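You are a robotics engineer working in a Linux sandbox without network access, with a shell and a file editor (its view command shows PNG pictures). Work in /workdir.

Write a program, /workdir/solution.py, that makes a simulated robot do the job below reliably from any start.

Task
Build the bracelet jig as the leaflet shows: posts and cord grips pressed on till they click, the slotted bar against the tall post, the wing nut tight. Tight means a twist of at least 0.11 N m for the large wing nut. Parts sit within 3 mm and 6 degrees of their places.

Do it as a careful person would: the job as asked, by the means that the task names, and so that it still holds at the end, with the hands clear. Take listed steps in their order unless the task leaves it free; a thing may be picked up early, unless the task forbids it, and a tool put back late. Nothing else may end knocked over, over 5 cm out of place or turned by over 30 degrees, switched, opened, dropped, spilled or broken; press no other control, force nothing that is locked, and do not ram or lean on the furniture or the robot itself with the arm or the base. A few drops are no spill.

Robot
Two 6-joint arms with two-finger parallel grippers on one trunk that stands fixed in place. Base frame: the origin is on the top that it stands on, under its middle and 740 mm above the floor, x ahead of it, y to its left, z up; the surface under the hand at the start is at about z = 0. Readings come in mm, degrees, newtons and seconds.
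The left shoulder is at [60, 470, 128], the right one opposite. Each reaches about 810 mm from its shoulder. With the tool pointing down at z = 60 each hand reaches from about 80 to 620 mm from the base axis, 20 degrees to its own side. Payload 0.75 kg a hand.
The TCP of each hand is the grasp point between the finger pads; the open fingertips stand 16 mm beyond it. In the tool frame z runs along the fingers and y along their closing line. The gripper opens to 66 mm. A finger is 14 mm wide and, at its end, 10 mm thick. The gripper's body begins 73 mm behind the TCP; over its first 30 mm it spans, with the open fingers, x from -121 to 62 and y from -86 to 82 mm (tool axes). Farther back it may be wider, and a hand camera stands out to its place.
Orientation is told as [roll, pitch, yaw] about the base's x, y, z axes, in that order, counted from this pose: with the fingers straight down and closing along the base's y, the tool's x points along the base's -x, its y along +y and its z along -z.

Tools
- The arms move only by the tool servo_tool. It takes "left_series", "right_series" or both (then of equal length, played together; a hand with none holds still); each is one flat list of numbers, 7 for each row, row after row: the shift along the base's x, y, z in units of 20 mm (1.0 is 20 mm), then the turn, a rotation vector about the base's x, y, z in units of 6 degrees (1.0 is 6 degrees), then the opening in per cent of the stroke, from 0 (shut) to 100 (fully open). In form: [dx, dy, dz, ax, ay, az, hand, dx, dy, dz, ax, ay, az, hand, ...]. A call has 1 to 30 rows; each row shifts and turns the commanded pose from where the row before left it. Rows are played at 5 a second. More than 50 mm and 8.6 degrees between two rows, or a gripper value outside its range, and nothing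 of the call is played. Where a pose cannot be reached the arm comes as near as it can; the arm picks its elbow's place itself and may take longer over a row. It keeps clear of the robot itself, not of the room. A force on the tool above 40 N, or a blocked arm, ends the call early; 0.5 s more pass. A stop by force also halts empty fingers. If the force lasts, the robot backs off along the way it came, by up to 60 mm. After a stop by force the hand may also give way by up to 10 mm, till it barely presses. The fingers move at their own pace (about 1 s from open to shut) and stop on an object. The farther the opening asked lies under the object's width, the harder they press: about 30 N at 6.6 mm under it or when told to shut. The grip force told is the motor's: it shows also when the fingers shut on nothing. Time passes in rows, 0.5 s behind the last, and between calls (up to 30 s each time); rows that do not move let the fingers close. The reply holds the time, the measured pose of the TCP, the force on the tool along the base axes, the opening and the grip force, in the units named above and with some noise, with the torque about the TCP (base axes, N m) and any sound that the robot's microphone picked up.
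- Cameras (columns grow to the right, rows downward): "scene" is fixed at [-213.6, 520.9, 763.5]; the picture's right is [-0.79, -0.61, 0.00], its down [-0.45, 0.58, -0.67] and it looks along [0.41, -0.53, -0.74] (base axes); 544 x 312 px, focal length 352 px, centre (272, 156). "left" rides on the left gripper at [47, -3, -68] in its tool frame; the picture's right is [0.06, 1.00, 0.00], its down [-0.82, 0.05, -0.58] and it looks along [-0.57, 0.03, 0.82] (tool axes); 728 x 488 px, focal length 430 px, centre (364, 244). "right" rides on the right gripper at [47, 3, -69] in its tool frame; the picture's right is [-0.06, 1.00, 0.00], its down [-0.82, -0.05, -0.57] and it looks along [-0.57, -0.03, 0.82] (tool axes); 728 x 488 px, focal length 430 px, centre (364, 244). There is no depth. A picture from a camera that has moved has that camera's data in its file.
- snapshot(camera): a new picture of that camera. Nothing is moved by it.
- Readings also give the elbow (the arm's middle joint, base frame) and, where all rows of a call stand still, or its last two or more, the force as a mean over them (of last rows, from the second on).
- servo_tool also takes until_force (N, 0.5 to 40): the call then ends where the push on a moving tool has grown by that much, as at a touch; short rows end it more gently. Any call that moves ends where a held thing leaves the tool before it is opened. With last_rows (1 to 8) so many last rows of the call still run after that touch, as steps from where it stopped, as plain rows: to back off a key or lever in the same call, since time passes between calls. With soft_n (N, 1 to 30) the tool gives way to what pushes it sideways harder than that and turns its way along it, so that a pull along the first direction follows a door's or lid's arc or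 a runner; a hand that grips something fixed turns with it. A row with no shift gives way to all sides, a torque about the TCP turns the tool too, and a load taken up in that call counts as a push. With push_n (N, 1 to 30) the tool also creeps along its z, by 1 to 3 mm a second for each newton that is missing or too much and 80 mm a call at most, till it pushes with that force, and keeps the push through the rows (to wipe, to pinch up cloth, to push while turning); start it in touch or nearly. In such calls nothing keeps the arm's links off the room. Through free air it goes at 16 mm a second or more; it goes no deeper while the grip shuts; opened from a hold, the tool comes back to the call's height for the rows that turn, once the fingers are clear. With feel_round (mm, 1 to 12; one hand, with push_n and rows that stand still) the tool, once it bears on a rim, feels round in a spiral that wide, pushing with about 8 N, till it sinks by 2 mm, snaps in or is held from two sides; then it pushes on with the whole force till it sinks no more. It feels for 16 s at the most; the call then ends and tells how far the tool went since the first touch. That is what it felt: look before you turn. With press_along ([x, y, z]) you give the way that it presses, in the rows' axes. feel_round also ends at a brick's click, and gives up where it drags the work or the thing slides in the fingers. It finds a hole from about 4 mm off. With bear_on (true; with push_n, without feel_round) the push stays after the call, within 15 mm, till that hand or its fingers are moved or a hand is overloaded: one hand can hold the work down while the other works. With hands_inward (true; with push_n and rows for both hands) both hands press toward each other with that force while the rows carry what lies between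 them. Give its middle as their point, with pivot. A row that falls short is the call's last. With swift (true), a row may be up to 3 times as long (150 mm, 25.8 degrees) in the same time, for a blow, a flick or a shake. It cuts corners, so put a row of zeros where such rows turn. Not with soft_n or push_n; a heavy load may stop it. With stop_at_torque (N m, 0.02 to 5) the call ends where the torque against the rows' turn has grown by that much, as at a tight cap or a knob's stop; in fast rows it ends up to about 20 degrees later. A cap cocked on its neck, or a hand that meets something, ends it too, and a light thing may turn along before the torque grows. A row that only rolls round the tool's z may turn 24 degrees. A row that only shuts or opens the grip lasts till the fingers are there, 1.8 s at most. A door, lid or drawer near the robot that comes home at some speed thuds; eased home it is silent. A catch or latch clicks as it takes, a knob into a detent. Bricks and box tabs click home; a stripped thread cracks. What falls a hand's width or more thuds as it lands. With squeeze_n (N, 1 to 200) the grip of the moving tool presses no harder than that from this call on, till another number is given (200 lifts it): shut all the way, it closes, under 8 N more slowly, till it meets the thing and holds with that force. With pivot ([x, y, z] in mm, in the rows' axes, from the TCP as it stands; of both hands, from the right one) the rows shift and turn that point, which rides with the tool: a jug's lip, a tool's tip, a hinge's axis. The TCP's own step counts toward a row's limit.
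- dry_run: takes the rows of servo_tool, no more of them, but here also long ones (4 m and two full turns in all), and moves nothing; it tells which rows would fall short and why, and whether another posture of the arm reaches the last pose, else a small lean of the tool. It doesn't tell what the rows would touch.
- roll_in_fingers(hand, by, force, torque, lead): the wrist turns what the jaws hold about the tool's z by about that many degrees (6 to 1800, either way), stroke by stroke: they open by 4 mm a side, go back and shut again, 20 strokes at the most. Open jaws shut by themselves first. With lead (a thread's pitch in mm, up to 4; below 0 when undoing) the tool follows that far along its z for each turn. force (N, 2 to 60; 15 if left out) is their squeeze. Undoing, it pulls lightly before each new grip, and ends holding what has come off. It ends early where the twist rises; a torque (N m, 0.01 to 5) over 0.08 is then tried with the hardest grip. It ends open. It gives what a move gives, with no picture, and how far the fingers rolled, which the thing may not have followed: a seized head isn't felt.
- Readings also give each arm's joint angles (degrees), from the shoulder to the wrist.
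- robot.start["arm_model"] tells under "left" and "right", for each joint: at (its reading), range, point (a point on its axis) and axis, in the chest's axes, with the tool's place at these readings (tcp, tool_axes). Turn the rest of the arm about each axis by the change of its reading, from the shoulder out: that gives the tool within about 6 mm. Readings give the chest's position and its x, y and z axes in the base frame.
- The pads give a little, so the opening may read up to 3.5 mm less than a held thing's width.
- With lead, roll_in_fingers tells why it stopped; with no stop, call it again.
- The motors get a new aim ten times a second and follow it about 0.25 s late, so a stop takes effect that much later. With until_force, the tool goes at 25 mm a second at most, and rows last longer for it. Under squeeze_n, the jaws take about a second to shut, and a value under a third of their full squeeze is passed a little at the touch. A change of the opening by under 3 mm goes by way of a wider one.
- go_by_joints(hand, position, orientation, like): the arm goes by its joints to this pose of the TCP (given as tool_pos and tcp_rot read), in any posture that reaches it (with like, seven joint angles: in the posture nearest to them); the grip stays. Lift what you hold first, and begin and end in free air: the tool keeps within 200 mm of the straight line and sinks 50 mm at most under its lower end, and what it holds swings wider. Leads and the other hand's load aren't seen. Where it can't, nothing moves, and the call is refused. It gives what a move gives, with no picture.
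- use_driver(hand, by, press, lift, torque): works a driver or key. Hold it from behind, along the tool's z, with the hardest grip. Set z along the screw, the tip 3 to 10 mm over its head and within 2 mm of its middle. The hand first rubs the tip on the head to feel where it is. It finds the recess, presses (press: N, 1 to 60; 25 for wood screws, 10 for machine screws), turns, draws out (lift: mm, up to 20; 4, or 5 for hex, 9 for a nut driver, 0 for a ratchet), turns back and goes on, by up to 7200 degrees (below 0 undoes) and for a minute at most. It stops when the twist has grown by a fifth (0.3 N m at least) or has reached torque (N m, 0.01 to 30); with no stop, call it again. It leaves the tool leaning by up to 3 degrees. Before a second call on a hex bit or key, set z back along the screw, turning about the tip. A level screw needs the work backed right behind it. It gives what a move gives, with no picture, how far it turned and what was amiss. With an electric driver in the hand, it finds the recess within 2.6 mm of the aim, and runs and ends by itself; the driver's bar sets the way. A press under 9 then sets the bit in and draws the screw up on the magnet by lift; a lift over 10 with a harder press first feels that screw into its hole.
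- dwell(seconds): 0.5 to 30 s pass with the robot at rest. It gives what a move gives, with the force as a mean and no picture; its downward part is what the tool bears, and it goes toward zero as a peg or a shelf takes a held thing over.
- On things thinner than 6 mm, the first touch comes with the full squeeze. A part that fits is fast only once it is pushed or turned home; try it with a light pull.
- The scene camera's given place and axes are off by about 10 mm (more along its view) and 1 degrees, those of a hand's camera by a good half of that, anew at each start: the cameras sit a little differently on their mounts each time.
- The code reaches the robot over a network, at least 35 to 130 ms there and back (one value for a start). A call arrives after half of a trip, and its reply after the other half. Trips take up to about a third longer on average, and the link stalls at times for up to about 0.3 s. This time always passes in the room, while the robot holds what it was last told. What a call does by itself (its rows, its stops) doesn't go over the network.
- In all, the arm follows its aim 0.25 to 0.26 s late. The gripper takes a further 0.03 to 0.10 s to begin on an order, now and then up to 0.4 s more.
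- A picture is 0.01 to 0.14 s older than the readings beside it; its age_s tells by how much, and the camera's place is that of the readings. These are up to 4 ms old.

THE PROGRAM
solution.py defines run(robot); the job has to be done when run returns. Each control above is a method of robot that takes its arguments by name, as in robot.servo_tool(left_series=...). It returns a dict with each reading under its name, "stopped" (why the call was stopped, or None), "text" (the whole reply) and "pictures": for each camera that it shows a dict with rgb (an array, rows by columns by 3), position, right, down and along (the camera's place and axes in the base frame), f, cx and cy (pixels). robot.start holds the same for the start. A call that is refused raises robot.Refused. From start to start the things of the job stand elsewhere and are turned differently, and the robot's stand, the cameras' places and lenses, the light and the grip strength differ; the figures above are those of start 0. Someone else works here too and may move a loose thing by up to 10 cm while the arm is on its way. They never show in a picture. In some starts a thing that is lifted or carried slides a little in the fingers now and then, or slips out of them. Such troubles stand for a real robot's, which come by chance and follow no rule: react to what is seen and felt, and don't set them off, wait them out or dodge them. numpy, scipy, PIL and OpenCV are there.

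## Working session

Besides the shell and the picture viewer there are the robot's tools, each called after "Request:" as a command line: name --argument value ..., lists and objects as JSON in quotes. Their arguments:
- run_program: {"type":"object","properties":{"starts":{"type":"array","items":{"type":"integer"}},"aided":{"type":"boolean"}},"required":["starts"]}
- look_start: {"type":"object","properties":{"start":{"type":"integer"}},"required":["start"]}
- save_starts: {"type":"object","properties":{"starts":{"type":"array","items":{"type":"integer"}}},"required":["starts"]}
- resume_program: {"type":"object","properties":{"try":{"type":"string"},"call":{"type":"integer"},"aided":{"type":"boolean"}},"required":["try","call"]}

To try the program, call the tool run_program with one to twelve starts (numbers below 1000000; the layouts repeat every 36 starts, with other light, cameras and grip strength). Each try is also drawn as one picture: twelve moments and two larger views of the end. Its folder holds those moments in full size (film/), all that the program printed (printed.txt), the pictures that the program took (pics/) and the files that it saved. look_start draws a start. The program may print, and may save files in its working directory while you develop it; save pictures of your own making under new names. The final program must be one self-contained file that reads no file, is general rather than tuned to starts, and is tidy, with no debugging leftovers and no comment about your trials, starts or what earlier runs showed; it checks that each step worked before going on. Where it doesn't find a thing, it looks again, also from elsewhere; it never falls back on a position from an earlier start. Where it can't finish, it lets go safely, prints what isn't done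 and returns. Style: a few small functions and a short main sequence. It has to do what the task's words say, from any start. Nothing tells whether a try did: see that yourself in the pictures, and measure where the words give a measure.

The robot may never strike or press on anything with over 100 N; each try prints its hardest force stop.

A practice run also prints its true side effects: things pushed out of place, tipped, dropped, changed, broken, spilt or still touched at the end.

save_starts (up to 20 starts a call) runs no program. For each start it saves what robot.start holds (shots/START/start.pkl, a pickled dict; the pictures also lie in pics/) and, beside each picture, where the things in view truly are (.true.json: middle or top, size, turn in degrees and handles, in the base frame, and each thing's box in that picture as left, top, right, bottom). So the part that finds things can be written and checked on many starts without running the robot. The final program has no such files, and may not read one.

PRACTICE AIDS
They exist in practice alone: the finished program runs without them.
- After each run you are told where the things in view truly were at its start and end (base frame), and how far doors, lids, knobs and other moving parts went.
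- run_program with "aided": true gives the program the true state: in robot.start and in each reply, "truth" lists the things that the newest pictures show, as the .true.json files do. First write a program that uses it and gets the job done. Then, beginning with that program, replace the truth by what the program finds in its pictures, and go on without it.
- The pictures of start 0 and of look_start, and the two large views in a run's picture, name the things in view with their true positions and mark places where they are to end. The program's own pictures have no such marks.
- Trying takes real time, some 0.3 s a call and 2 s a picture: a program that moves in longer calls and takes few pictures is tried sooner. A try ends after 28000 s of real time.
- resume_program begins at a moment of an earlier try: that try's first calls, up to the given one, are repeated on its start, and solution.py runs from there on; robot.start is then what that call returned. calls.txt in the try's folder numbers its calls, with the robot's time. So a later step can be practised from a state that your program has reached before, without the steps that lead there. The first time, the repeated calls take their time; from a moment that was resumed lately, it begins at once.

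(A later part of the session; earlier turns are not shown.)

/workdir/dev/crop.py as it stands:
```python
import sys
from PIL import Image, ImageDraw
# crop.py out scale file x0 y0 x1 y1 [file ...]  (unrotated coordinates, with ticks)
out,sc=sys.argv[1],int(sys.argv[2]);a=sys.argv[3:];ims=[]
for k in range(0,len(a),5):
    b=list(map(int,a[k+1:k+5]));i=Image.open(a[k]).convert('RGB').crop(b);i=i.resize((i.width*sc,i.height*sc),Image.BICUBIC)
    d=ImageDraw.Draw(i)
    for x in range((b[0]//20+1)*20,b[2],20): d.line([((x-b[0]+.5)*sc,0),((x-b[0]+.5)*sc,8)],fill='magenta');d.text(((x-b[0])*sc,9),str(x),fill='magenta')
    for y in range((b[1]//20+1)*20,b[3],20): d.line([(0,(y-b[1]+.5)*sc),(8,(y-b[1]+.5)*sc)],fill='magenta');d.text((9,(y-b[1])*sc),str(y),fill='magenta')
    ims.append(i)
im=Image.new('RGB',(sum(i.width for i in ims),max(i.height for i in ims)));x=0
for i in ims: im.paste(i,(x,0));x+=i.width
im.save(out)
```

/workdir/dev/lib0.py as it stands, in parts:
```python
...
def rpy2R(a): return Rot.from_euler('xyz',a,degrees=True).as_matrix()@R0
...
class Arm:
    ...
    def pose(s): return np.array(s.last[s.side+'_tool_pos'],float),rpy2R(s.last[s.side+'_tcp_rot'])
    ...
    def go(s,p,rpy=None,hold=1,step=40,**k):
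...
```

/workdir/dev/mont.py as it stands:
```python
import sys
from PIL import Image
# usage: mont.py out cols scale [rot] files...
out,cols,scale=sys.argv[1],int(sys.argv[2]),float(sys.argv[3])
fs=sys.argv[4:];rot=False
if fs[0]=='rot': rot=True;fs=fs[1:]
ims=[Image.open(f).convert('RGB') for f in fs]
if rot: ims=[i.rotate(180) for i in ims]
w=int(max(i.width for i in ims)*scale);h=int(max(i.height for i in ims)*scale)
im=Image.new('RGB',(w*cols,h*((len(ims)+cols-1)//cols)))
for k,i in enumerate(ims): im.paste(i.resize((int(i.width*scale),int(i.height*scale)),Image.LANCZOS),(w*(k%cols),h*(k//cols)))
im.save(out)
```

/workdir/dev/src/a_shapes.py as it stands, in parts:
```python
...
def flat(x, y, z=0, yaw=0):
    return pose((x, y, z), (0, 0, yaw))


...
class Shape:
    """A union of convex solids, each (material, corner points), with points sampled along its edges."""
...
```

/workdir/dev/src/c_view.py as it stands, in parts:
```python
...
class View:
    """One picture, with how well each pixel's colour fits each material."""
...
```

View /workdir/dev/m2.png

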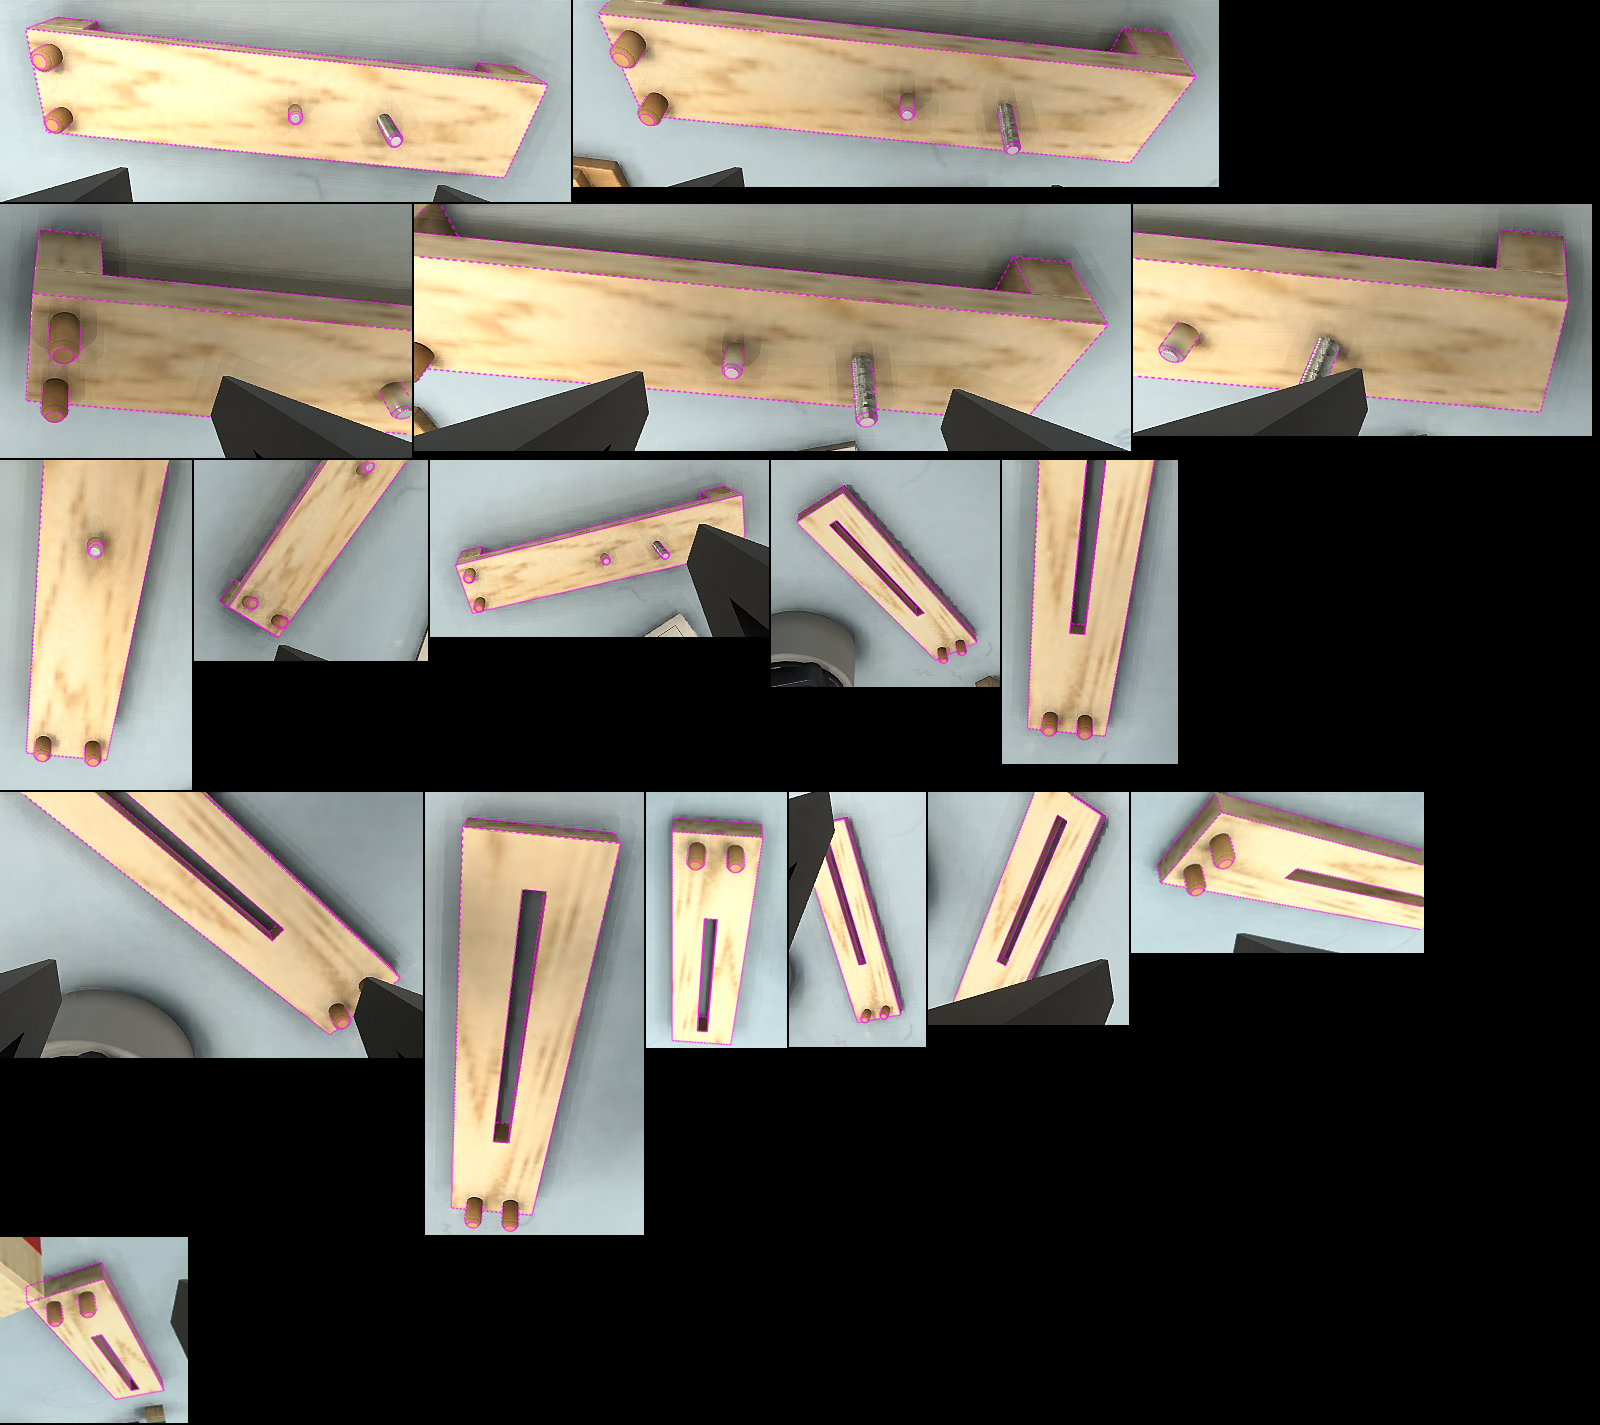

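View /workdir/dev/m.png

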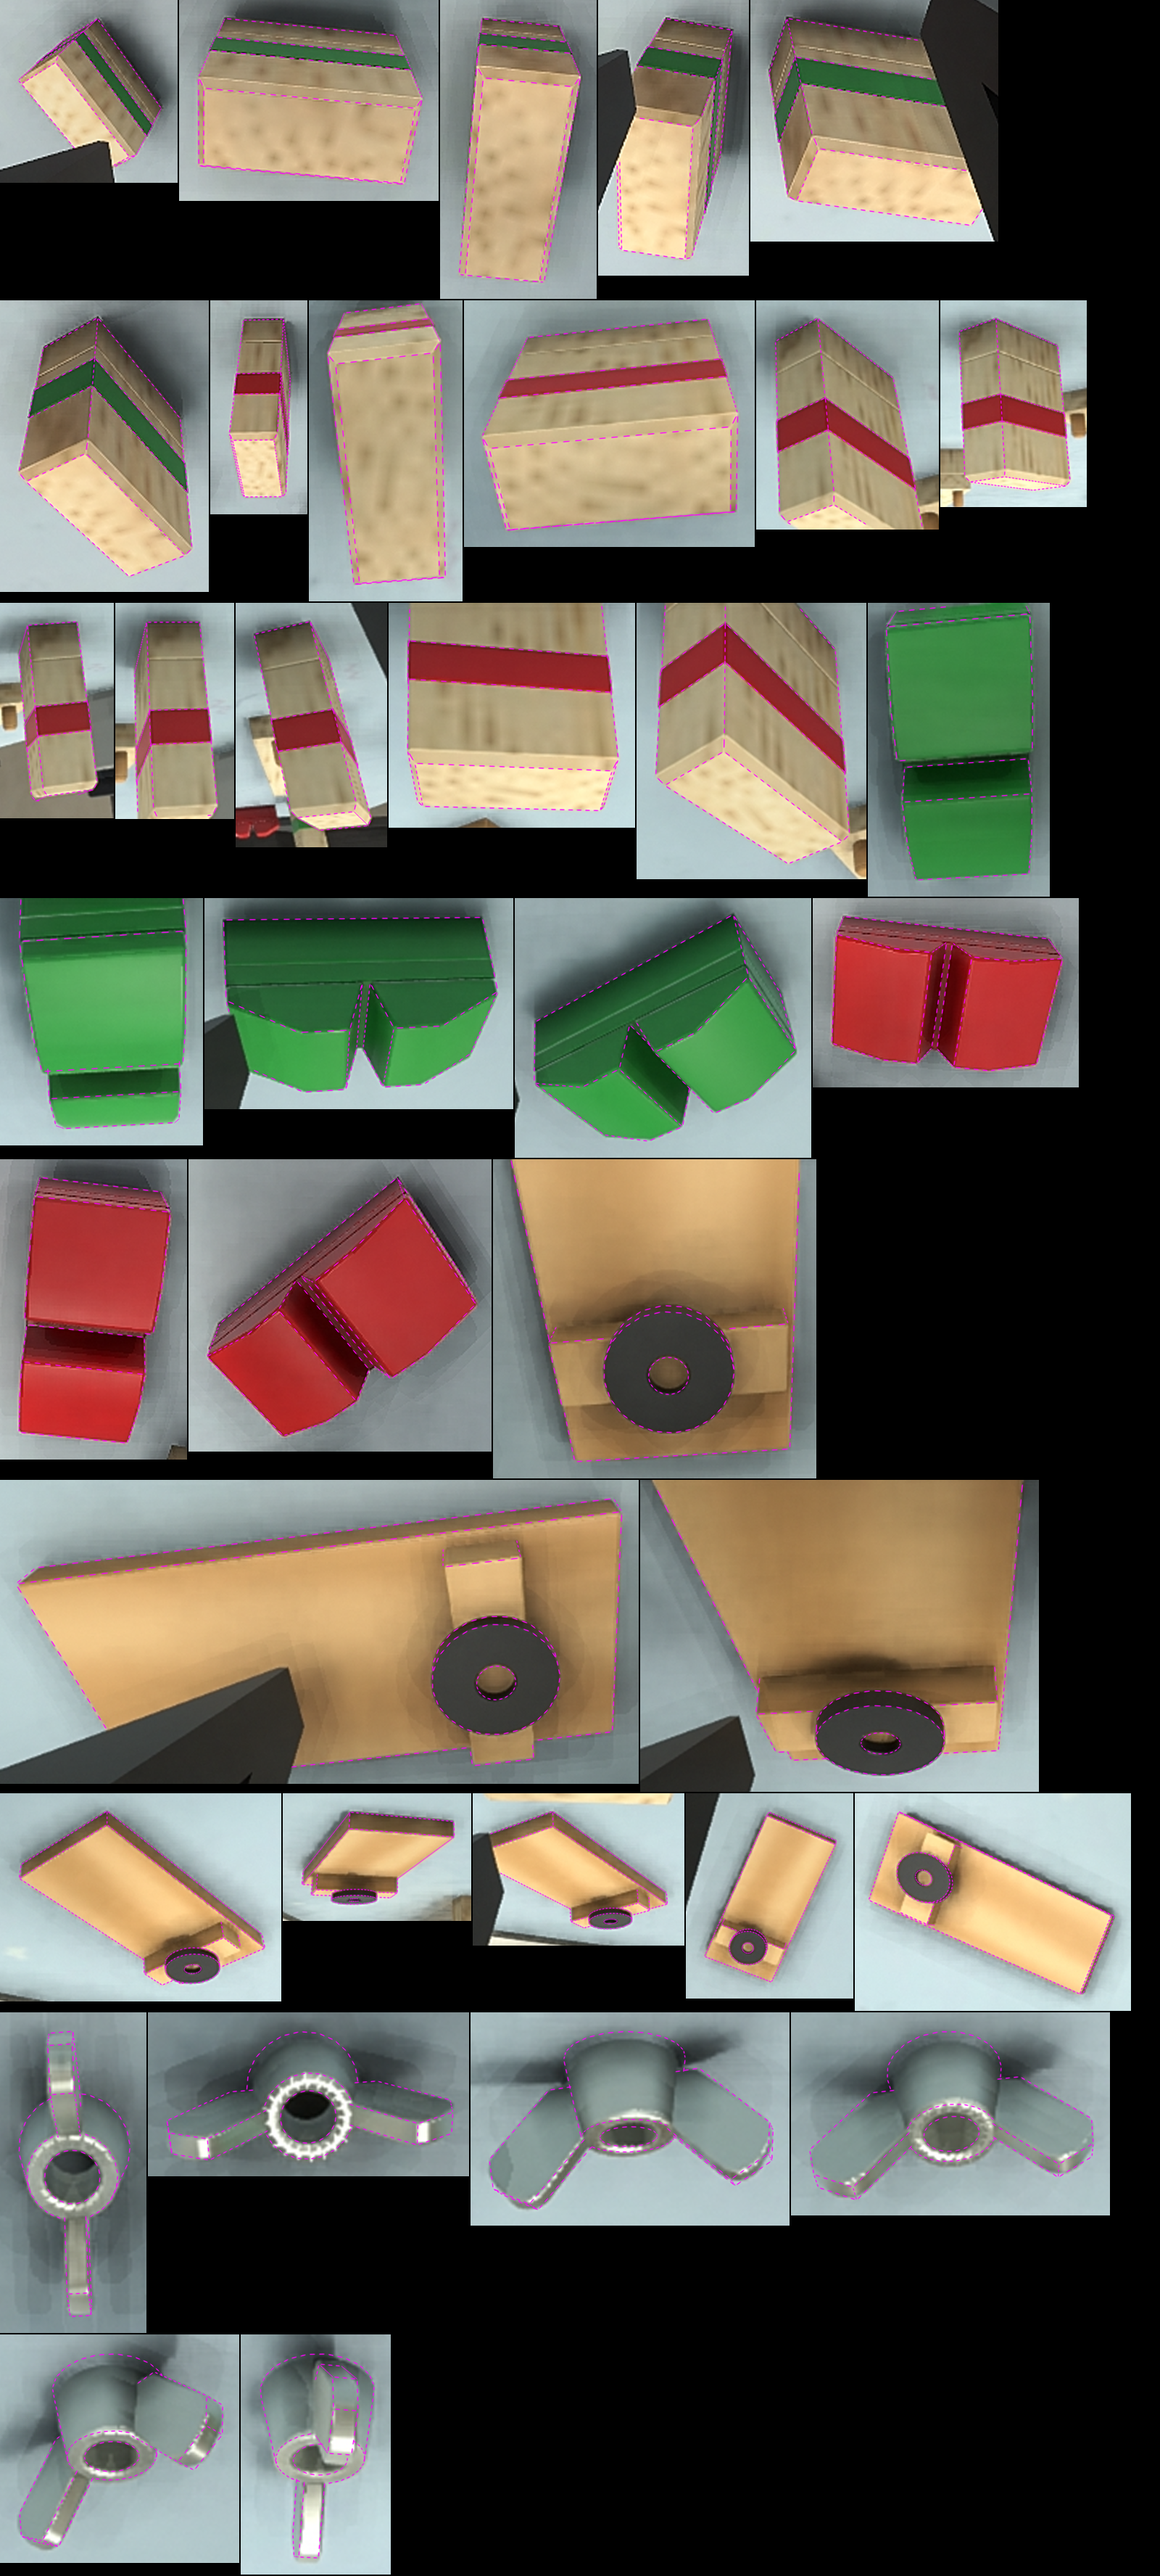

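```bash
cd /workdir; cat > dev/src/b_parts.py <<'E'


def dowels(x, y, z):
    return [(BEECH, rod(x, side * y, (4.1, z - 1), (4.1, z + 10), (2.6, z + 12))) for side in (-1, 1)]


def pin(x, top):
    return STEEL, rod(x, 0, (2.85, 29), (2.85, top - 1), (2.05, top))


def post(height, band):
    block = np.vstack([box((-9, 9), (-21, 21), (0, height - 2.1)), box((-7.7, 7.7), (-19.7, 19.7), [height])])
    return Shape((WOOD, block), (band, box((-9.15, 9.15), (-21.15, 21.15), (height - 29.1, height - 19.1))))


def cord_grip(colour):
    profile = (0.7, 14.4), (24.5, 14.4), (24.5, 17.5), (12.5, 24.3), (4, 24.3)
    hump = np.array([(x, y, z) for x in (-12.2, 12.2) for y, z in profile])
    return Shape((colour, box((-12.2, 12.2), (-24.5, 24.5), (0, 14.4))), (colour, hump), (colour, hump * [1, -1, 1]))


def wing_nut():
    profile = (4, 3), (8.9, 3), (16.4, 10.5), (16, 14), (11.6, 16.3), (4, 8.8)
    wing = np.array([(x, y, z) for y in (-1.3, 1.3) for x, z in profile])
    return Shape((STEEL, rod(0, 0, (6.8, 0), (5.3, 9.5))), (STEEL, wing), (STEEL, wing * [-1, 1, 1]),
                 (STEEL, rod(0, 0, (3.25, 9), (3.25, 9.55))), step=1.0)


def fingers(opening):
    finger = np.vstack([box((-5, 5), (0, 1.4), [16]), box((-32.2, 18.2), (7.5, 34), [-56])]) + [0, opening / 2, 0]
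    return Shape((FINGER, finger), (FINGER, finger * [1, -1, 1]), step=3.0)


SHAPES = {
    "base": Shape((WOOD, box((-104, 104), (-20.9, 20.9), (19.2, 29.8))),
                  *[(WOOD, box((end * 86, end * 104), (-20.9, 20.9), (0, 19.2))) for end in (-1, 1)],
                  *dowels(-95, 12.45, 29.8), pin(4, 40), pin(42, 53.7)),
    "tall post": post(58, RED),
    "bar": Shape(*[(WOOD, box((-95, 95), (side * 3.45, side * 20.9), (0.5, 10.8))) for side in (-1, 1)],
                 *[(WOOD, box(end, (-3.45, 3.45), (0.5, 10.8))) for end in ((-95, -79.6), (36.7, 95))],
                 *dowels(86, 9, 10.8)),
    "washer": Shape((DARK, rod(0, 0, (11, 0), (11, 3))), (BEECH, rod(0, 0, (3.4, 2), (3.4, 3.05)))),
    "wing nut": wing_nut(),
    "short post": post(47, GREEN),
    "red grip": cord_grip(RED),
    "green grip": cord_grip(GREEN),
    "rest": Shape((BEECH, box((-50, 50), (-22, 22), (0, 7))), (BEECH, box((-33, -21), (-20, 20), (6, 15.7)))),
}
E
cat > dev/kin.py <<'E'
DOWN=np.diag([-1.,1,-1,1])
def tool_of(reply,side):
    m=pose(reply[side+'_tool_pos']);m[:3,:3]=Rotation.from_euler('xyz',reply[side+'_tcp_rot'],degrees=True).as_matrix();return m@DOWN
def joints_of(reply,side): return np.delete(reply[side+'_joint angles'],2)
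def fk(side,q):
    s=1 if side=='right' else -1
    fr=[flat(60,-470*s,128,s*q[0])]
    fr.append(fr[-1]@pose(turn=(0,q[1],0)))
    fr.append(fr[-1]@pose((60,0,300),(0,q[2]-90,0)))
    fr.append(fr[-1]@pose((300,0,0),(s*q[3],0,0)))
    fr.append(fr[-1]@pose(turn=(0,q[4],0)))
    fr.append(fr[-1]@pose(turn=(s*q[5],0,0)))
    return fr,fr[-1]@pose((199.7,0,0),(0,-90,0))@DOWN
E
python3 - <<'E'
exec(open('/workdir/dev/dv.py').read());exec(open('/workdir/dev/kin.py').read())
L=pickle.load(open('/workdir/runs/006_start0/log.pkl','rb'))
for e in L[14::2]:
    s=e['side'];print(s,joints_of(e['read'],s),gap(tool_of(e['read'],s),fk(s,joints_of(e['read'],s))[1]),gap(fk(s,joints_of(e['read'],s))[1],View(e['pic']).told))
E
cat > solution.py <<'E'
exec(open('/workdir/dev/lib0.py').read())
LOG=[]
def snap(A,tag):
    r=A.r.snapshot(camera=A.side)
    LOG.append(dict(tag=tag,side=A.side,cmd=(A.p.copy(),A.R.copy()),pic=r['pictures'][A.side],read={k:v for k,v in A.last.items() if k not in('pictures','text')}))
def run(robot):
    L=Arm(robot,'left');R=Arm(robot,'right')
    T={t['name']+str(int(t['centre'][1]>0)):t for t in robot.start['truth']}
    rng=np.random.default_rng(1)
    R.go([200,-350,220],[0,0,60]); L.go([200,350,220],[0,0,-60])
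    for A,sg in((L,1),(R,-1)):
        tg=[t for t in robot.start['truth'] if t['centre'][0]<330 and t['centre'][1]*sg>-40 and np.hypot(*t['centre'][:2])>160 and 'nut' not in t['name'] and 'washer' not in t['name']]
        for t in tg:
            c=np.array(t['centre']);az=np.degrees(np.arctan2(c[1]-470*sg,c[0]-60))
            for k in range(7):
                yaw=az+rng.uniform(-100,100);pitch=rng.uniform(-25,5);roll=rng.uniform(-10,10)
                Rm=rpy2R([roll,pitch,yaw]);p=c*[1,1,0]+[0,0,50]-Rm[:,2]*rng.uniform(45,90)
                A.go(p,[roll,pitch,yaw],hold=2)
                if 'short by' in A.last['text']: A.p,A.R=A.pose()
                snap(A,'cal')
        # small steps over the last thing
        for d in [(0,0,-3)]*3+[(1,0,0)]*6+[(-1,0,0)]*8+[(0,1,0)]*8+[(0,-1,0)]*8+[(0,0,1)]*8:
            A.go(A.p+d,hold=1);snap(A,'step')
        A.go([200,350*sg,220],[0,0,-60*sg])
    pickle.dump((LOG,robot.start['truth'],{s:robot.start['pictures'][s] for s in('left','right')}),open('log.pkl','wb'))
E
```

```text
left [ 57.2 -14.7 126.2   1.   68.7 -33.1] [-0.7   0.7  -0.19 -0.11 -0.04  0.03] [ 48.4   -2.7  -68.17 -28.03 -26.51  83.68]
right [  23.4    8.4  129.3   42.2   65.7 -133.6] [ 0.13 -0.29  0.01  0.04 -0.    0.04] [ 48.15   2.92 -68.73 -26.82 -28.62  90.23]
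right [ 32.1  -9.4 145.3  45.6  38.3 -93.5] [-0.32 -0.5  -0.21  0.06 -0.01  0.02] [ 48.23   2.4  -67.97 -26.85 -28.58  90.24]
right [  39.7    6.8  125.8   23.8   80.  -150.9] [ 0.43  0.02  0.04 -0.02  0.04 -0.07] [ 47.75   3.56 -68.4  -26.82 -28.65  90.28]
right [ 93.3  -9.8 132.4 -39.3  43.3  80.4] [-0.33  0.93 -0.02 -0.08 -0.03 -0.14] [ 47.38   1.11 -67.72 -26.75 -28.69  90.35]
right [ 63.2   5.4  75.5  -3.  123.3 -36.1] [-0.12 -0.27 -0.38  0.06  0.06  0.01] [ 47.52   1.84 -67.32 -26.95 -28.58  90.32]
right [  64.4   -4.3   86.5  -17.4   99.6 -127.6] [-0.08 -0.15  0.06  0.    0.03 -0.06] [ 47.77   3.87 -67.05 -26.88 -28.63  90.35]
right [ 74.   20.4  58.    6.7 109.6 -23.4] [-0.16 -0.64 -0.01  0.    0.    0.02] [ 47.9    2.24 -67.48 -26.87 -28.56  90.29]
left [ 77.7  15.1  67.3  -2.8 113.1 -13.2] [-0.48 -0.27 -0.2  -0.02  0.11  0.16] [ 48.4   -1.94 -68.25 -28.16 -26.45  83.6 ]
left [ 68.   -6.5 103.6  -8.3  88.5 -65.8] [ 0.16  0.37 -0.3  -0.02  0.03 -0.02] [ 48.01  -3.21 -68.02 -28.07 -26.54  83.9 ]
left [ 55.1   2.2  95.7  11.7 102.1 -32.3] [-0.29  0.56  0.16  0.05  0.07  0.01] [ 48.14  -2.62 -68.4  -28.11 -26.51  83.73]
```

Request:
run_program --starts '[0,14,4]' --aided true

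```text
start 0: the program ran to its end; ended at 221 s after 252 calls; force stops 0; side effects: none; picture: runs/007_start0/film.png
truly, at the start (base frame, mm): ruled jig base middle [292.0, 184.0, 27.0], turned 65.0 degrees; slotted jig bar middle [107.0, 56.0, 12.0], turned -73.0 degrees; nylon washer middle [312.0, -18.0, 18.0], turned -117.0 degrees; tall jig post middle [159.0, -118.0, 29.0], turned 26.0 degrees; large wing nut middle [239.0, -233.0, 8.0], turned 41.0 degrees; short jig post middle [52.0, 239.0, 23.0], turned 9.0 degrees; cord grip middle [85.0, 295.0, 12.0], turned 104.0 degrees; cord grip middle [147.0, -258.0, 12.0], turned 167.0 degrees; hardware rest middle [299.0, -42.0, 8.0], turned -117.0 degrees; jig leaflet middle [485.0, -4.0, 133.0], turned -89.0 degrees; masking tape roll middle [570.0, 450.0, 12.0], turned -90.0 degrees; sealed paste pot middle [550.0, 550.0, 42.0], turned -90.0 degrees
truly, at the end (base frame, mm): ruled jig base middle [292.0, 184.0, 27.0], turned 65.0 degrees; slotted jig bar middle [107.0, 56.0, 12.0], turned -73.0 degrees; nylon washer middle [312.0, -18.0, 18.0], turned -117.0 degrees; tall jig post middle [159.0, -118.0, 29.0], turned 26.0 degrees; large wing nut middle [239.0, -233.0, 8.0], turned 41.0 degrees; short jig post middle [52.0, 239.0, 23.0], turned 9.0 degrees; cord grip middle [85.0, 295.0, 12.0], turned 104.0 degrees; cord grip middle [147.0, -258.0, 12.0], turned 167.0 degrees; hardware rest middle [299.0, -42.0, 8.0], turned -117.0 degrees; masking tape roll middle [570.0, 450.0, 12.0], turned -90.0 degrees; sealed paste pot middle [550.0, 550.0, 42.0], turned -90.0 degrees
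55.1 125. ] [ -2.1 -15.7  65.1] got [283.0, -60.4, 127.9] [-1.1, -15.2, 65.1] F [-3.2, -8.0, -1.9] stop None t 199.9
right cmd [284.2 -54.1 125. ] [ -2.1 -15.7  65.1] got [282.3, -59.2, 127.7] [-1.1, -15.2, 65.1] F [-4.2, -7.7, -1.9] stop None t 201.0
right cmd [284.2 -55.1 125. ] [ -2.1 -15.7  65.1] got [282.3, -59.1, 127.8] [-1.1, -15.2, 65.2] F [-3.5, -7.1, -2.1] stop None t 202.0
right cmd [284.2 -56.1 125. ] [ -2.1 -15.7  65.1] got [282.3, -59.0, 127.8] [-1.1, -15.2, 65.1] F [-0.9, -1.4, 0.2] stop None t 203.2
right cmd [284.2 -57.1 125. ] [ -2.1 -15.7  65.1] got [282.3, -59.1, 127.6] [-1.1, -15.2, 65.1] F [3.2, 5.0, 2.1] stop None t 204.2
right cmd [284.2 -58.1 125. ] [ -2.1 -15.7  65.1] got [282.3, -59.9, 127.2] [-1.1, -15.1, 65.1] F [3.1, 5.5, 3.0] stop None t 205.4
right cmd [284.2 -59.1 125. ] [ -2.1 -15.7  65.1] got [282.3, -60.0, 127.0] [-1.1, -15.0, 65.1] F [2.6, 4.7, 1.9] stop None t 206.7
right cmd [284.2 -60.1 125. ] [ -2.1 -15.7  65.1] got [282.6, -61.7, 125.1] [-1.1, -14.8, 65.2] F [3.2, 7.3, 1.9] stop None t 207.8
right cmd [284.2 -61.1 125. ] [ -2.1 -15.7  65.1] got [283.0, -62.1, 125.1] [-1.1, -14.8, 65.2] F [3.2, 6.8, 0.7] stop None t 208.8
right cmd [284.2 -62.1 125. ] [ -2.1 -15.7  65.1] got [282.1, -63.4, 123.4] [-1.1, -14.5, 65.2] F [5.0, 9.7, 1.3] stop None t 210.1
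right cmd [284.2 -62.1 126. ] [ -2.1 -15.7  65.1] got [282.0, -63.6, 123.5] [-1.1, -14.5, 65.2] F [2.8, 6.6, -1.8] stop None t 211.2
right cmd [284.2 -62.1 127. ] [ -2.1 -15.7  65.1] got [282.1, -63.6, 123.6] [-1.1, -14.5, 65.2] F [2.7, 5.2, -2.5] stop None t 212.2
right cmd [284.2 -62.1 128. ] [ -2.1 -15.7  65.1] got [282.0, -63.7, 123.7] [-1.1, -14.5, 65.2] F [2.4, 4.5, -2.1] stop None t 213.3
right cmd [284.2 -62.1 129. ] [ -2.1 -15.7  65.1] got [281.9, -64.0, 123.6] [-1.1, -14.3, 65.2] F [2.2, 3.2, -4.1] stop None t 214.4
right cmd [284.2 -62.1 130. ] [ -2.1 -15.7  65.1] got [281.6, -64.8, 123.7] [-1.1, -14.2, 65.2] F [-0.8, 1.3, -5.0] stop None t 215.5
right cmd [284.2 -62.1 131. ] [ -2.1 -15.7  65.1] got [281.7, -65.3, 124.1] [-1.0, -14.0, 65.2] F [0.0, 1.0, -4.0] stop None t 216.6
right cmd [284.2 -62.1 132. ] [ -2.1 -15.7  65.1] got [282.2, -65.9, 124.4] [-1.0, -14.0, 65.2] F [1.0, 1.6, -5.8] stop None t 217.7
right cmd [284.2 -62.1 133. ] [ -2.1 -15.7  65.1] got [282.2, -65.7, 125.5] [-1.0, -14.0, 65.2] F [0.1, 0.3, -5.6] stop None t 218.7
right cmd [ 200 -350  220] [ 0.  0. 60.] got [199.4, -349.5, 227.9] [1.3, -0.4, 60.1] F [5.3, 5.2, 2.5] stop None t 221.2

start 14: the program ran to its end; ended at 223 s after 252 calls; force stops 0; side effects: none; picture: runs/007_start14/film.png
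truly, at the start (base frame, mm): ruled jig base middle [123.0, 109.0, 27.0], turned -83.0 degrees; slotted jig bar middle [287.0, 137.0, 12.0], turned -41.0 degrees; nylon washer middle [230.0, -103.0, 18.0], turned -90.0 degrees; tall jig post middle [308.0, -64.0, 29.0], turned -69.0 degrees; large wing nut middle [240.0, 10.0, 8.0], turned 178.0 degrees; short jig post middle [34.0, 115.0, 23.0], turned -38.0 degrees; cord grip middle [135.0, 294.0, 12.0], turned -124.0 degrees; cord grip middle [169.0, -251.0, 12.0], turned 58.0 degrees; sealed paste pot middle [550.0, 550.0, 42.0], turned -90.0 degrees; masking tape roll middle [570.0, 450.0, 12.0], turned -90.0 degrees; hardware rest middle [230.0, -130.0, 8.0], turned -90.0 degrees
truly, at the end (base frame, mm): ruled jig base middle [123.0, 109.0, 27.0], turned -83.0 degrees; slotted jig bar middle [287.0, 137.0, 12.0], turned -41.0 degrees; nylon washer middle [230.0, -103.0, 18.0], turned -90.0 degrees; tall jig post middle [308.0, -64.0, 29.0], turned -69.0 degrees; large wing nut middle [240.0, 10.0, 8.0], turned 178.0 degrees; short jig post middle [34.0, 115.0, 23.0], turned -38.0 degrees; cord grip middle [135.0, 294.0, 12.0], turned -124.0 degrees; cord grip middle [169.0, -251.0, 12.0], turned 58.0 degrees; hardware rest middle [230.0, -130.0, 8.0], turned -90.0 degrees; masking tape roll middle [570.0, 450.0, 12.0], turned -90.0 degrees; sealed paste pot middle [550.0, 550.0, 42.0], turned -90.0 degrees
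 68.0] F [-2.3, -6.4, -2.0] stop None t 201.9
right cmd [ 216.1 -142.7  125. ] [ -2.1 -15.7  67.7] got [215.3, -148.4, 126.8] [-1.9, -15.5, 68.1] F [-2.4, -6.8, -1.4] stop None t 203.0
right cmd [ 216.1 -143.7  125. ] [ -2.1 -15.7  67.7] got [215.4, -148.2, 127.0] [-1.9, -15.5, 68.1] F [-1.8, -4.4, -0.6] stop None t 204.1
right cmd [ 216.1 -144.7  125. ] [ -2.1 -15.7  67.7] got [215.4, -148.1, 127.1] [-2.0, -15.6, 68.1] F [-0.2, -0.7, 0.0] stop None t 205.2
right cmd [ 216.1 -145.7  125. ] [ -2.1 -15.7  67.7] got [215.4, -148.1, 127.1] [-2.0, -15.6, 68.1] F [-0.4, 3.2, 0.9] stop None t 206.3
right cmd [ 216.1 -146.7  125. ] [ -2.1 -15.7  67.7] got [215.4, -148.2, 127.0] [-2.0, -15.5, 68.1] F [2.4, 5.5, 0.9] stop None t 207.5
right cmd [ 216.1 -147.7  125. ] [ -2.1 -15.7  67.7] got [215.8, -148.9, 126.6] [-2.0, -15.5, 68.1] F [2.1, 6.3, 1.8] stop None t 208.6
right cmd [ 216.1 -148.7  125. ] [ -2.1 -15.7  67.7] got [215.8, -149.9, 125.9] [-2.0, -15.3, 68.1] F [3.6, 8.3, -0.9] stop None t 209.7
right cmd [ 216.1 -149.7  125. ] [ -2.1 -15.7  67.7] got [215.8, -151.2, 126.2] [-2.0, -15.4, 68.1] F [4.0, 8.5, 0.3] stop None t 210.8
right cmd [ 216.1 -150.7  125. ] [ -2.1 -15.7  67.7] got [215.5, -152.6, 125.6] [-2.0, -15.3, 68.1] F [3.1, 7.5, 0.2] stop None t 211.9
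right cmd [ 216.1 -150.7  126. ] [ -2.1 -15.7  67.7] got [215.6, -152.8, 126.2] [-2.0, -15.3, 68.1] F [2.9, 7.4, -2.5] stop None t 213.1
right cmd [ 216.1 -150.7  127. ] [ -2.1 -15.7  67.7] got [215.6, -153.2, 126.2] [-2.0, -15.3, 68.1] F [1.1, 3.4, -3.3] stop None t 214.2
right cmd [ 216.1 -150.7  128. ] [ -2.1 -15.7  67.7] got [215.5, -153.6, 126.2] [-2.0, -15.1, 68.1] F [1.1, 2.8, -5.4] stop None t 215.3
right cmd [ 216.1 -150.7  129. ] [ -2.1 -15.7  67.7] got [215.2, -154.1, 126.6] [-2.0, -14.9, 68.1] F [-0.2, 2.1, -4.8] stop None t 216.4
right cmd [ 216.1 -150.7  130. ] [ -2.1 -15.7  67.7] got [214.9, -154.6, 126.9] [-2.0, -14.8, 68.1] F [1.7, 1.4, -5.7] stop None t 217.7
right cmd [ 216.1 -150.7  131. ] [ -2.1 -15.7  67.7] got [215.0, -154.5, 127.2] [-2.0, -14.9, 68.1] F [1.1, 1.1, -4.8] stop None t 218.8
right cmd [ 216.1 -150.7  132. ] [ -2.1 -15.7  67.7] got [215.0, -154.6, 128.5] [-2.0, -14.7, 68.1] F [-0.6, 2.2, -6.5] stop None t 219.9
right cmd [ 216.1 -150.7  133. ] [ -2.1 -15.7  67.7] got [215.1, -154.5, 128.9] [-2.0, -14.8, 68.1] F [0.1, 1.6, -5.1] stop None t 221.1
right cmd [ 200 -350  220] [ 0.  0. 60.] got [198.7, -349.8, 222.8] [0.6, 0.2, 60.1] F [0.3, 1.2, -5.0] stop None t 223.2

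start 4: the program ran to its end; ended at 226 s after 252 calls; force stops 0; side effects: none; picture: runs/007_start4/film.png
truly, at the start (base frame, mm): ruled jig base middle [171.0, -144.0, 27.0], turned 89.0 degrees; slotted jig bar middle [233.0, 119.0, 12.0], turned 99.0 degrees; nylon washer middle [255.0, -197.0, 18.0], turned -108.0 degrees; tall jig post middle [65.0, -156.0, 29.0], turned 138.0 degrees; large wing nut middle [309.0, -37.0, 8.0], turned 3.0 degrees; short jig post middle [87.0, 41.0, 23.0], turned -152.0 degrees; cord grip middle [145.0, 173.0, 12.0], turned 56.0 degrees; cord grip middle [97.0, -310.0, 12.0], turned 62.0 degrees; jig leaflet middle [491.0, -45.0, 133.0], turned -93.0 degrees; hardware rest middle [247.0, -223.0, 8.0], turned -108.0 degrees
truly, at the end (base frame, mm): ruled jig base middle [171.0, -144.0, 27.0], turned 89.0 degrees; slotted jig bar middle [233.0, 119.0, 12.0], turned 99.0 degrees; nylon washer middle [255.0, -197.0, 18.0], turned -108.0 degrees; tall jig post middle [65.0, -156.0, 29.0], turned 138.0 degrees; large wing nut middle [309.0, -37.0, 8.0], turned 3.0 degrees; short jig post middle [87.0, 41.0, 23.0], turned -152.0 degrees; cord grip middle [145.0, 173.0, 12.0], turned 56.0 degrees; cord grip middle [97.0, -310.0, 12.0], turned 62.0 degrees; hardware rest middle [247.0, -223.0, 8.0], turned -108.0 degrees; sealed paste pot middle [550.0, 500.0, 42.0], turned -90.0 degrees; masking tape roll middle [570.0, 400.0, 12.0], turned -90.0 degrees; jig leaflet middle [491.0, -45.0, 133.0], turned -93.0 degrees
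6, 57.2] F [-3.1, -5.8, -2.6] stop None t 204.9
right cmd [ 229.5 -233.2  125. ] [ -2.1 -15.7  57.2] got [226.3, -233.9, 126.8] [-1.7, -15.5, 57.2] F [-3.4, -5.9, -1.8] stop None t 206.1
right cmd [ 229.5 -234.2  125. ] [ -2.1 -15.7  57.2] got [226.4, -233.7, 127.0] [-1.7, -15.6, 57.3] F [-0.8, -2.6, 0.5] stop None t 207.2
right cmd [ 229.5 -235.2  125. ] [ -2.1 -15.7  57.2] got [226.5, -233.6, 127.0] [-1.8, -15.6, 57.3] F [-0.2, 1.2, 0.0] stop None t 208.4
right cmd [ 229.5 -236.2  125. ] [ -2.1 -15.7  57.2] got [227.1, -233.9, 127.1] [-1.8, -15.6, 57.4] F [3.0, 3.8, -0.1] stop None t 209.5
right cmd [ 229.5 -237.2  125. ] [ -2.1 -15.7  57.2] got [227.6, -234.7, 127.2] [-1.8, -15.6, 57.4] F [2.5, 4.0, -0.2] stop None t 210.6
right cmd [ 229.5 -238.2  125. ] [ -2.1 -15.7  57.2] got [228.1, -235.2, 127.1] [-1.8, -15.6, 57.4] F [3.7, 6.6, 1.0] stop None t 211.8
right cmd [ 229.5 -239.2  125. ] [ -2.1 -15.7  57.2] got [228.2, -235.9, 127.1] [-1.8, -15.7, 57.4] F [4.4, 6.8, 0.8] stop None t 213.1
right cmd [ 229.5 -240.2  125. ] [ -2.1 -15.7  57.2] got [228.4, -236.4, 127.5] [-1.9, -15.7, 57.4] F [4.5, 6.7, 0.7] stop None t 214.2
right cmd [ 229.5 -241.2  125. ] [ -2.1 -15.7  57.2] got [228.4, -237.5, 127.5] [-1.9, -15.7, 57.4] F [4.0, 7.5, 0.3] stop None t 215.3
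right cmd [ 229.5 -241.2  126. ] [ -2.1 -15.7  57.2] got [228.4, -237.7, 127.5] [-1.9, -15.7, 57.4] F [3.3, 3.7, -1.2] stop None t 216.4
right cmd [ 229.5 -241.2  127. ] [ -2.1 -15.7  57.2] got [228.0, -238.0, 127.3] [-1.8, -15.6, 57.4] F [3.3, 4.8, -1.1] stop None t 217.6
right cmd [ 229.5 -241.2  128. ] [ -2.1 -15.7  57.2] got [227.6, -238.9, 127.8] [-1.8, -15.4, 57.4] F [1.3, 3.5, -3.4] stop None t 218.8
right cmd [ 229.5 -241.2  129. ] [ -2.1 -15.7  57.2] got [226.9, -239.7, 128.6] [-1.8, -15.3, 57.5] F [1.6, 3.9, -3.7] stop None t 220.0
right cmd [ 229.5 -241.2  130. ] [ -2.1 -15.7  57.2] got [227.1, -239.8, 129.1] [-1.7, -15.4, 57.5] F [1.9, 2.9, -4.0] stop None t 221.1
right cmd [ 229.5 -241.2  131. ] [ -2.1 -15.7  57.2] got [226.8, -240.2, 129.3] [-1.7, -15.3, 57.5] F [0.5, 1.9, -4.8] stop None t 222.2
right cmd [ 229.5 -241.2  132. ] [ -2.1 -15.7  57.2] got [226.4, -240.8, 130.2] [-1.7, -15.3, 57.5] F [-0.1, 1.3, -5.1] stop None t 223.4
right cmd [ 229.5 -241.2  133. ] [ -2.1 -15.7  57.2] got [226.2, -241.1, 130.7] [-1.7, -15.2, 57.5] F [-0.1, 1.1, -6.8] stop None t 224.5
right cmd [ 200 -350  220] [ 0.  0. 60.] got [196.8, -346.5, 218.4] [0.8, 0.2, 60.1] F [0.4, 1.3, -6.1] stop None t 226.2
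```

```bash
ls /workdir/runs
```

```text
002_start1
004_start0
005_start0
006_start0
007_start0
007_start14
007_start4
```

```bash
cd /workdir; cat >> dev/kin.py <<'E'
def ik(side,tool):
    s=1 if side=='right' else -1
    w=tool[:3,3]-199.7*tool[:3,2]-[60,-470*s,128]
    az=np.arctan2(w[1],w[0]);r=np.hypot(w[0],w[1]);d=np.hypot(r,w[2]);U=np.hypot(60,300)
    a=np.arccos(np.clip((U*U+d*d-300**2)/(2*U*d),-1,1));b=np.arccos(np.clip((U*U+300**2-d*d)/(2*U*300),-1,1))
    lean=np.pi/2-np.arctan2(w[2],r)-a
    q1,q2=np.degrees(az)*s,np.degrees(lean-np.arctan2(60,300));q3=180-np.degrees(b)+np.degrees(np.arctan2(60,300))
    fore=flat(0,0,0,np.degrees(az))@pose(turn=(0,q2+q3-90,0))
    W=(fore.T@tool@inv(pose(turn=(0,-90,0))@DOWN))[:3,:3] if 0 else fore[:3,:3].T@tool[:3,:3]@(pose(turn=(0,-90,0))@DOWN)[:3,:3].T
    e=Rotation.from_matrix(W).as_euler('XYX',degrees=True)
    return np.array([q1,q2,q3,s*e[0],e[1],s*e[2]])
E
cat > dev/an1.py <<'E'
exec(open('/workdir/dev/dv.py').read());exec(open('/workdir/dev/kin.py').read())
import matplotlib
E
python3 -c "import matplotlib" ; cat > dev/an1.py <<'E'
exec(open('/workdir/dev/dv.py').read());exec(open('/workdir/dev/kin.py').read())
for st in [0,14,4]:
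  L=pickle.load(open(f'/workdir/runs/007_start{st}/log.pkl','rb'))[0]
  for side in['left','right']:
    Q=[];C=[]
    for e in L:
        if e['side']!=side: continue
        c=pose(e['cmd'][0]);c[:3,:3]=e['cmd'][1];Q.append(ik(side,tool_of(e['read'],side)));C.append(ik(side,c))
    Q=np.array(Q);C=np.array(C);D=(C-Q);dq=np.diff(C,axis=0);n=len(Q)-41
    print(st,side)
    for nm,sg in(('+',1),('-',-1)):
        print('  ',nm,np.array([np.median(D[1:n,j][dq[:n-1,j]*sg>3]) for j in range(6)]),np.array([1.5*np.median(np.abs(D[1:n,j][dq[:n-1,j]*sg>3]-np.median(D[1:n,j][dq[:n-1,j]*sg>3]))) for j in range(6)]))
    if st==4 and side=='right':
        for k in range(n,len(Q),2): print(C[k]-C[n],Q[k]-C[n])
E
python3 dev/an1.py
```

```text
0 left
   + [ 0.54  0.32  0.26  1.23 -1.16  1.02] [0.5  0.5  0.91 1.76 1.03 0.72]
   - [-0.36 -0.4   0.06 -1.36 -0.49 -0.17] [1.29 0.7  0.42 0.55 1.   0.8 ]
0 right
   + [ 0.66  1.1   0.37 -0.69 -0.54  1.45] [0.65 0.34 0.34 0.53 1.62 1.08]
   - [ 0.65  0.54 -0.62 -1.29 -1.53  0.76] [0.46 1.43 0.97 0.79 1.04 0.55]
14 left
   + [-0.16  0.29  0.04 -0.73  0.08 -0.06] [0.28 0.59 0.28 0.3  0.19 0.32]
   - [ 0.3  -0.08 -0.75  0.57 -0.7   0.38] [0.3  0.87 0.13 0.46 0.59 0.48]
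14 right
   + [-0.2   0.23  0.36 -0.23 -1.1   0.2 ] [0.3  0.78 0.27 0.48 0.47 0.48]
   - [ 0.12 -0.16 -0.03  0.39 -0.84  0.21] [0.1  0.68 0.28 0.43 0.53 0.14]
4 left
   + [ 0.5   0.48  0.65 -0.45 -1.17  0.88] [0.31 0.33 0.85 0.63 1.05 0.52]
   - [ 0.24  0.36 -0.06 -0.97 -2.47  0.7 ] [0.33 0.81 0.98 1.09 0.88 0.73]
4 right
   + [-0.1   0.25  0.66 -0.67 -0.98 -0.14] [0.74 0.34 0.17 0.25 0.76 0.77]
   - [ 0.21  0.18  0.02 -0.02 -0.79  0.32] [0.58 0.59 0.21 0.41 0.34 0.45]
[0. 0. 0. 0. 0. 0.] [ 0.2   0.02 -0.72  0.37  0.75  0.13]
[ 0.    0.48  0.83 -0.03 -1.31  0.04] [ 0.28  0.02  0.09  0.29 -0.56  0.09]
[-0.4   0.72  0.64  0.11 -1.36 -0.42] [ 0.12  0.18  0.11  0.29 -0.65 -0.25]
[-0.79  0.96  0.43  0.25 -1.41 -0.88] [-0.1   0.37  0.13  0.35 -0.67 -0.5 ]
[-1.18  1.2   0.23  0.38 -1.45 -1.34] [-0.61  0.54  0.1   0.51 -0.61 -1.1 ]
[-0.79  0.96  0.43  0.25 -1.41 -0.88] [-0.55  0.67  0.05  0.58 -0.69 -0.99]
[-0.4   0.72  0.64  0.11 -1.36 -0.42] [-0.13  0.61  0.1   0.41 -0.77 -0.38]
[ 0.    0.48  0.83 -0.03 -1.31  0.04] [ 0.21  0.6   0.19  0.32 -0.74 -0.1 ]
[ 0.4   0.24  1.03 -0.17 -1.26  0.52] [ 0.59  0.54  0.3   0.19 -0.79  0.35]
[ 0.69  0.57  0.76 -0.27 -1.31  0.86] [ 0.88  0.52  0.3   0.09 -0.76  0.69]
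[ 0.97  0.9   0.48 -0.36 -1.35  1.19] [ 1.06  0.53  0.29  0.12 -0.75  0.94]
[ 1.25  1.23  0.2  -0.46 -1.4   1.52] [ 1.44  0.79  0.18 -0.02 -0.69  1.38]
[ 1.53  1.56 -0.08 -0.56 -1.44  1.85] [ 1.74  1.07 -0.08 -0.12 -0.7   1.74]
[ 1.25  1.23  0.2  -0.46 -1.4   1.52] [ 1.8   1.06 -0.1  -0.23 -0.78  1.77]
[ 0.97  0.9   0.48 -0.36 -1.35  1.19] [ 1.4   0.99 -0.08 -0.06 -0.74  1.19]
[ 0.69  0.57  0.76 -0.27 -1.31  0.86] [ 1.11  0.81  0.12  0.04 -0.86  0.85]
[ 0.4   0.24  1.03 -0.17 -1.26  0.52] [ 0.93  0.53  0.27 -0.02 -0.75  0.71]
[ 0.4   0.08  0.75 -0.16 -0.82  0.5 ] [ 0.86  0.48  0.33  0.12 -0.66  0.55]
[ 0.4  -0.08  0.48 -0.15 -0.38  0.48] [0.83 0.15 0.28 0.16 0.02 0.38]
[ 0.4  -0.24  0.19 -0.14  0.05  0.47] [0.69 0.   0.26 0.34 0.19 0.15]
[ 0.4  -0.39 -0.09 -0.13  0.49  0.45] [ 0.69 -0.26  0.17  0.34  0.64  0.13]Traceback (most recent call last):
  File "<string>", line 1, in <module>
    import matplotlib
ModuleNotFoundError: No module named 'matplotlib'
```

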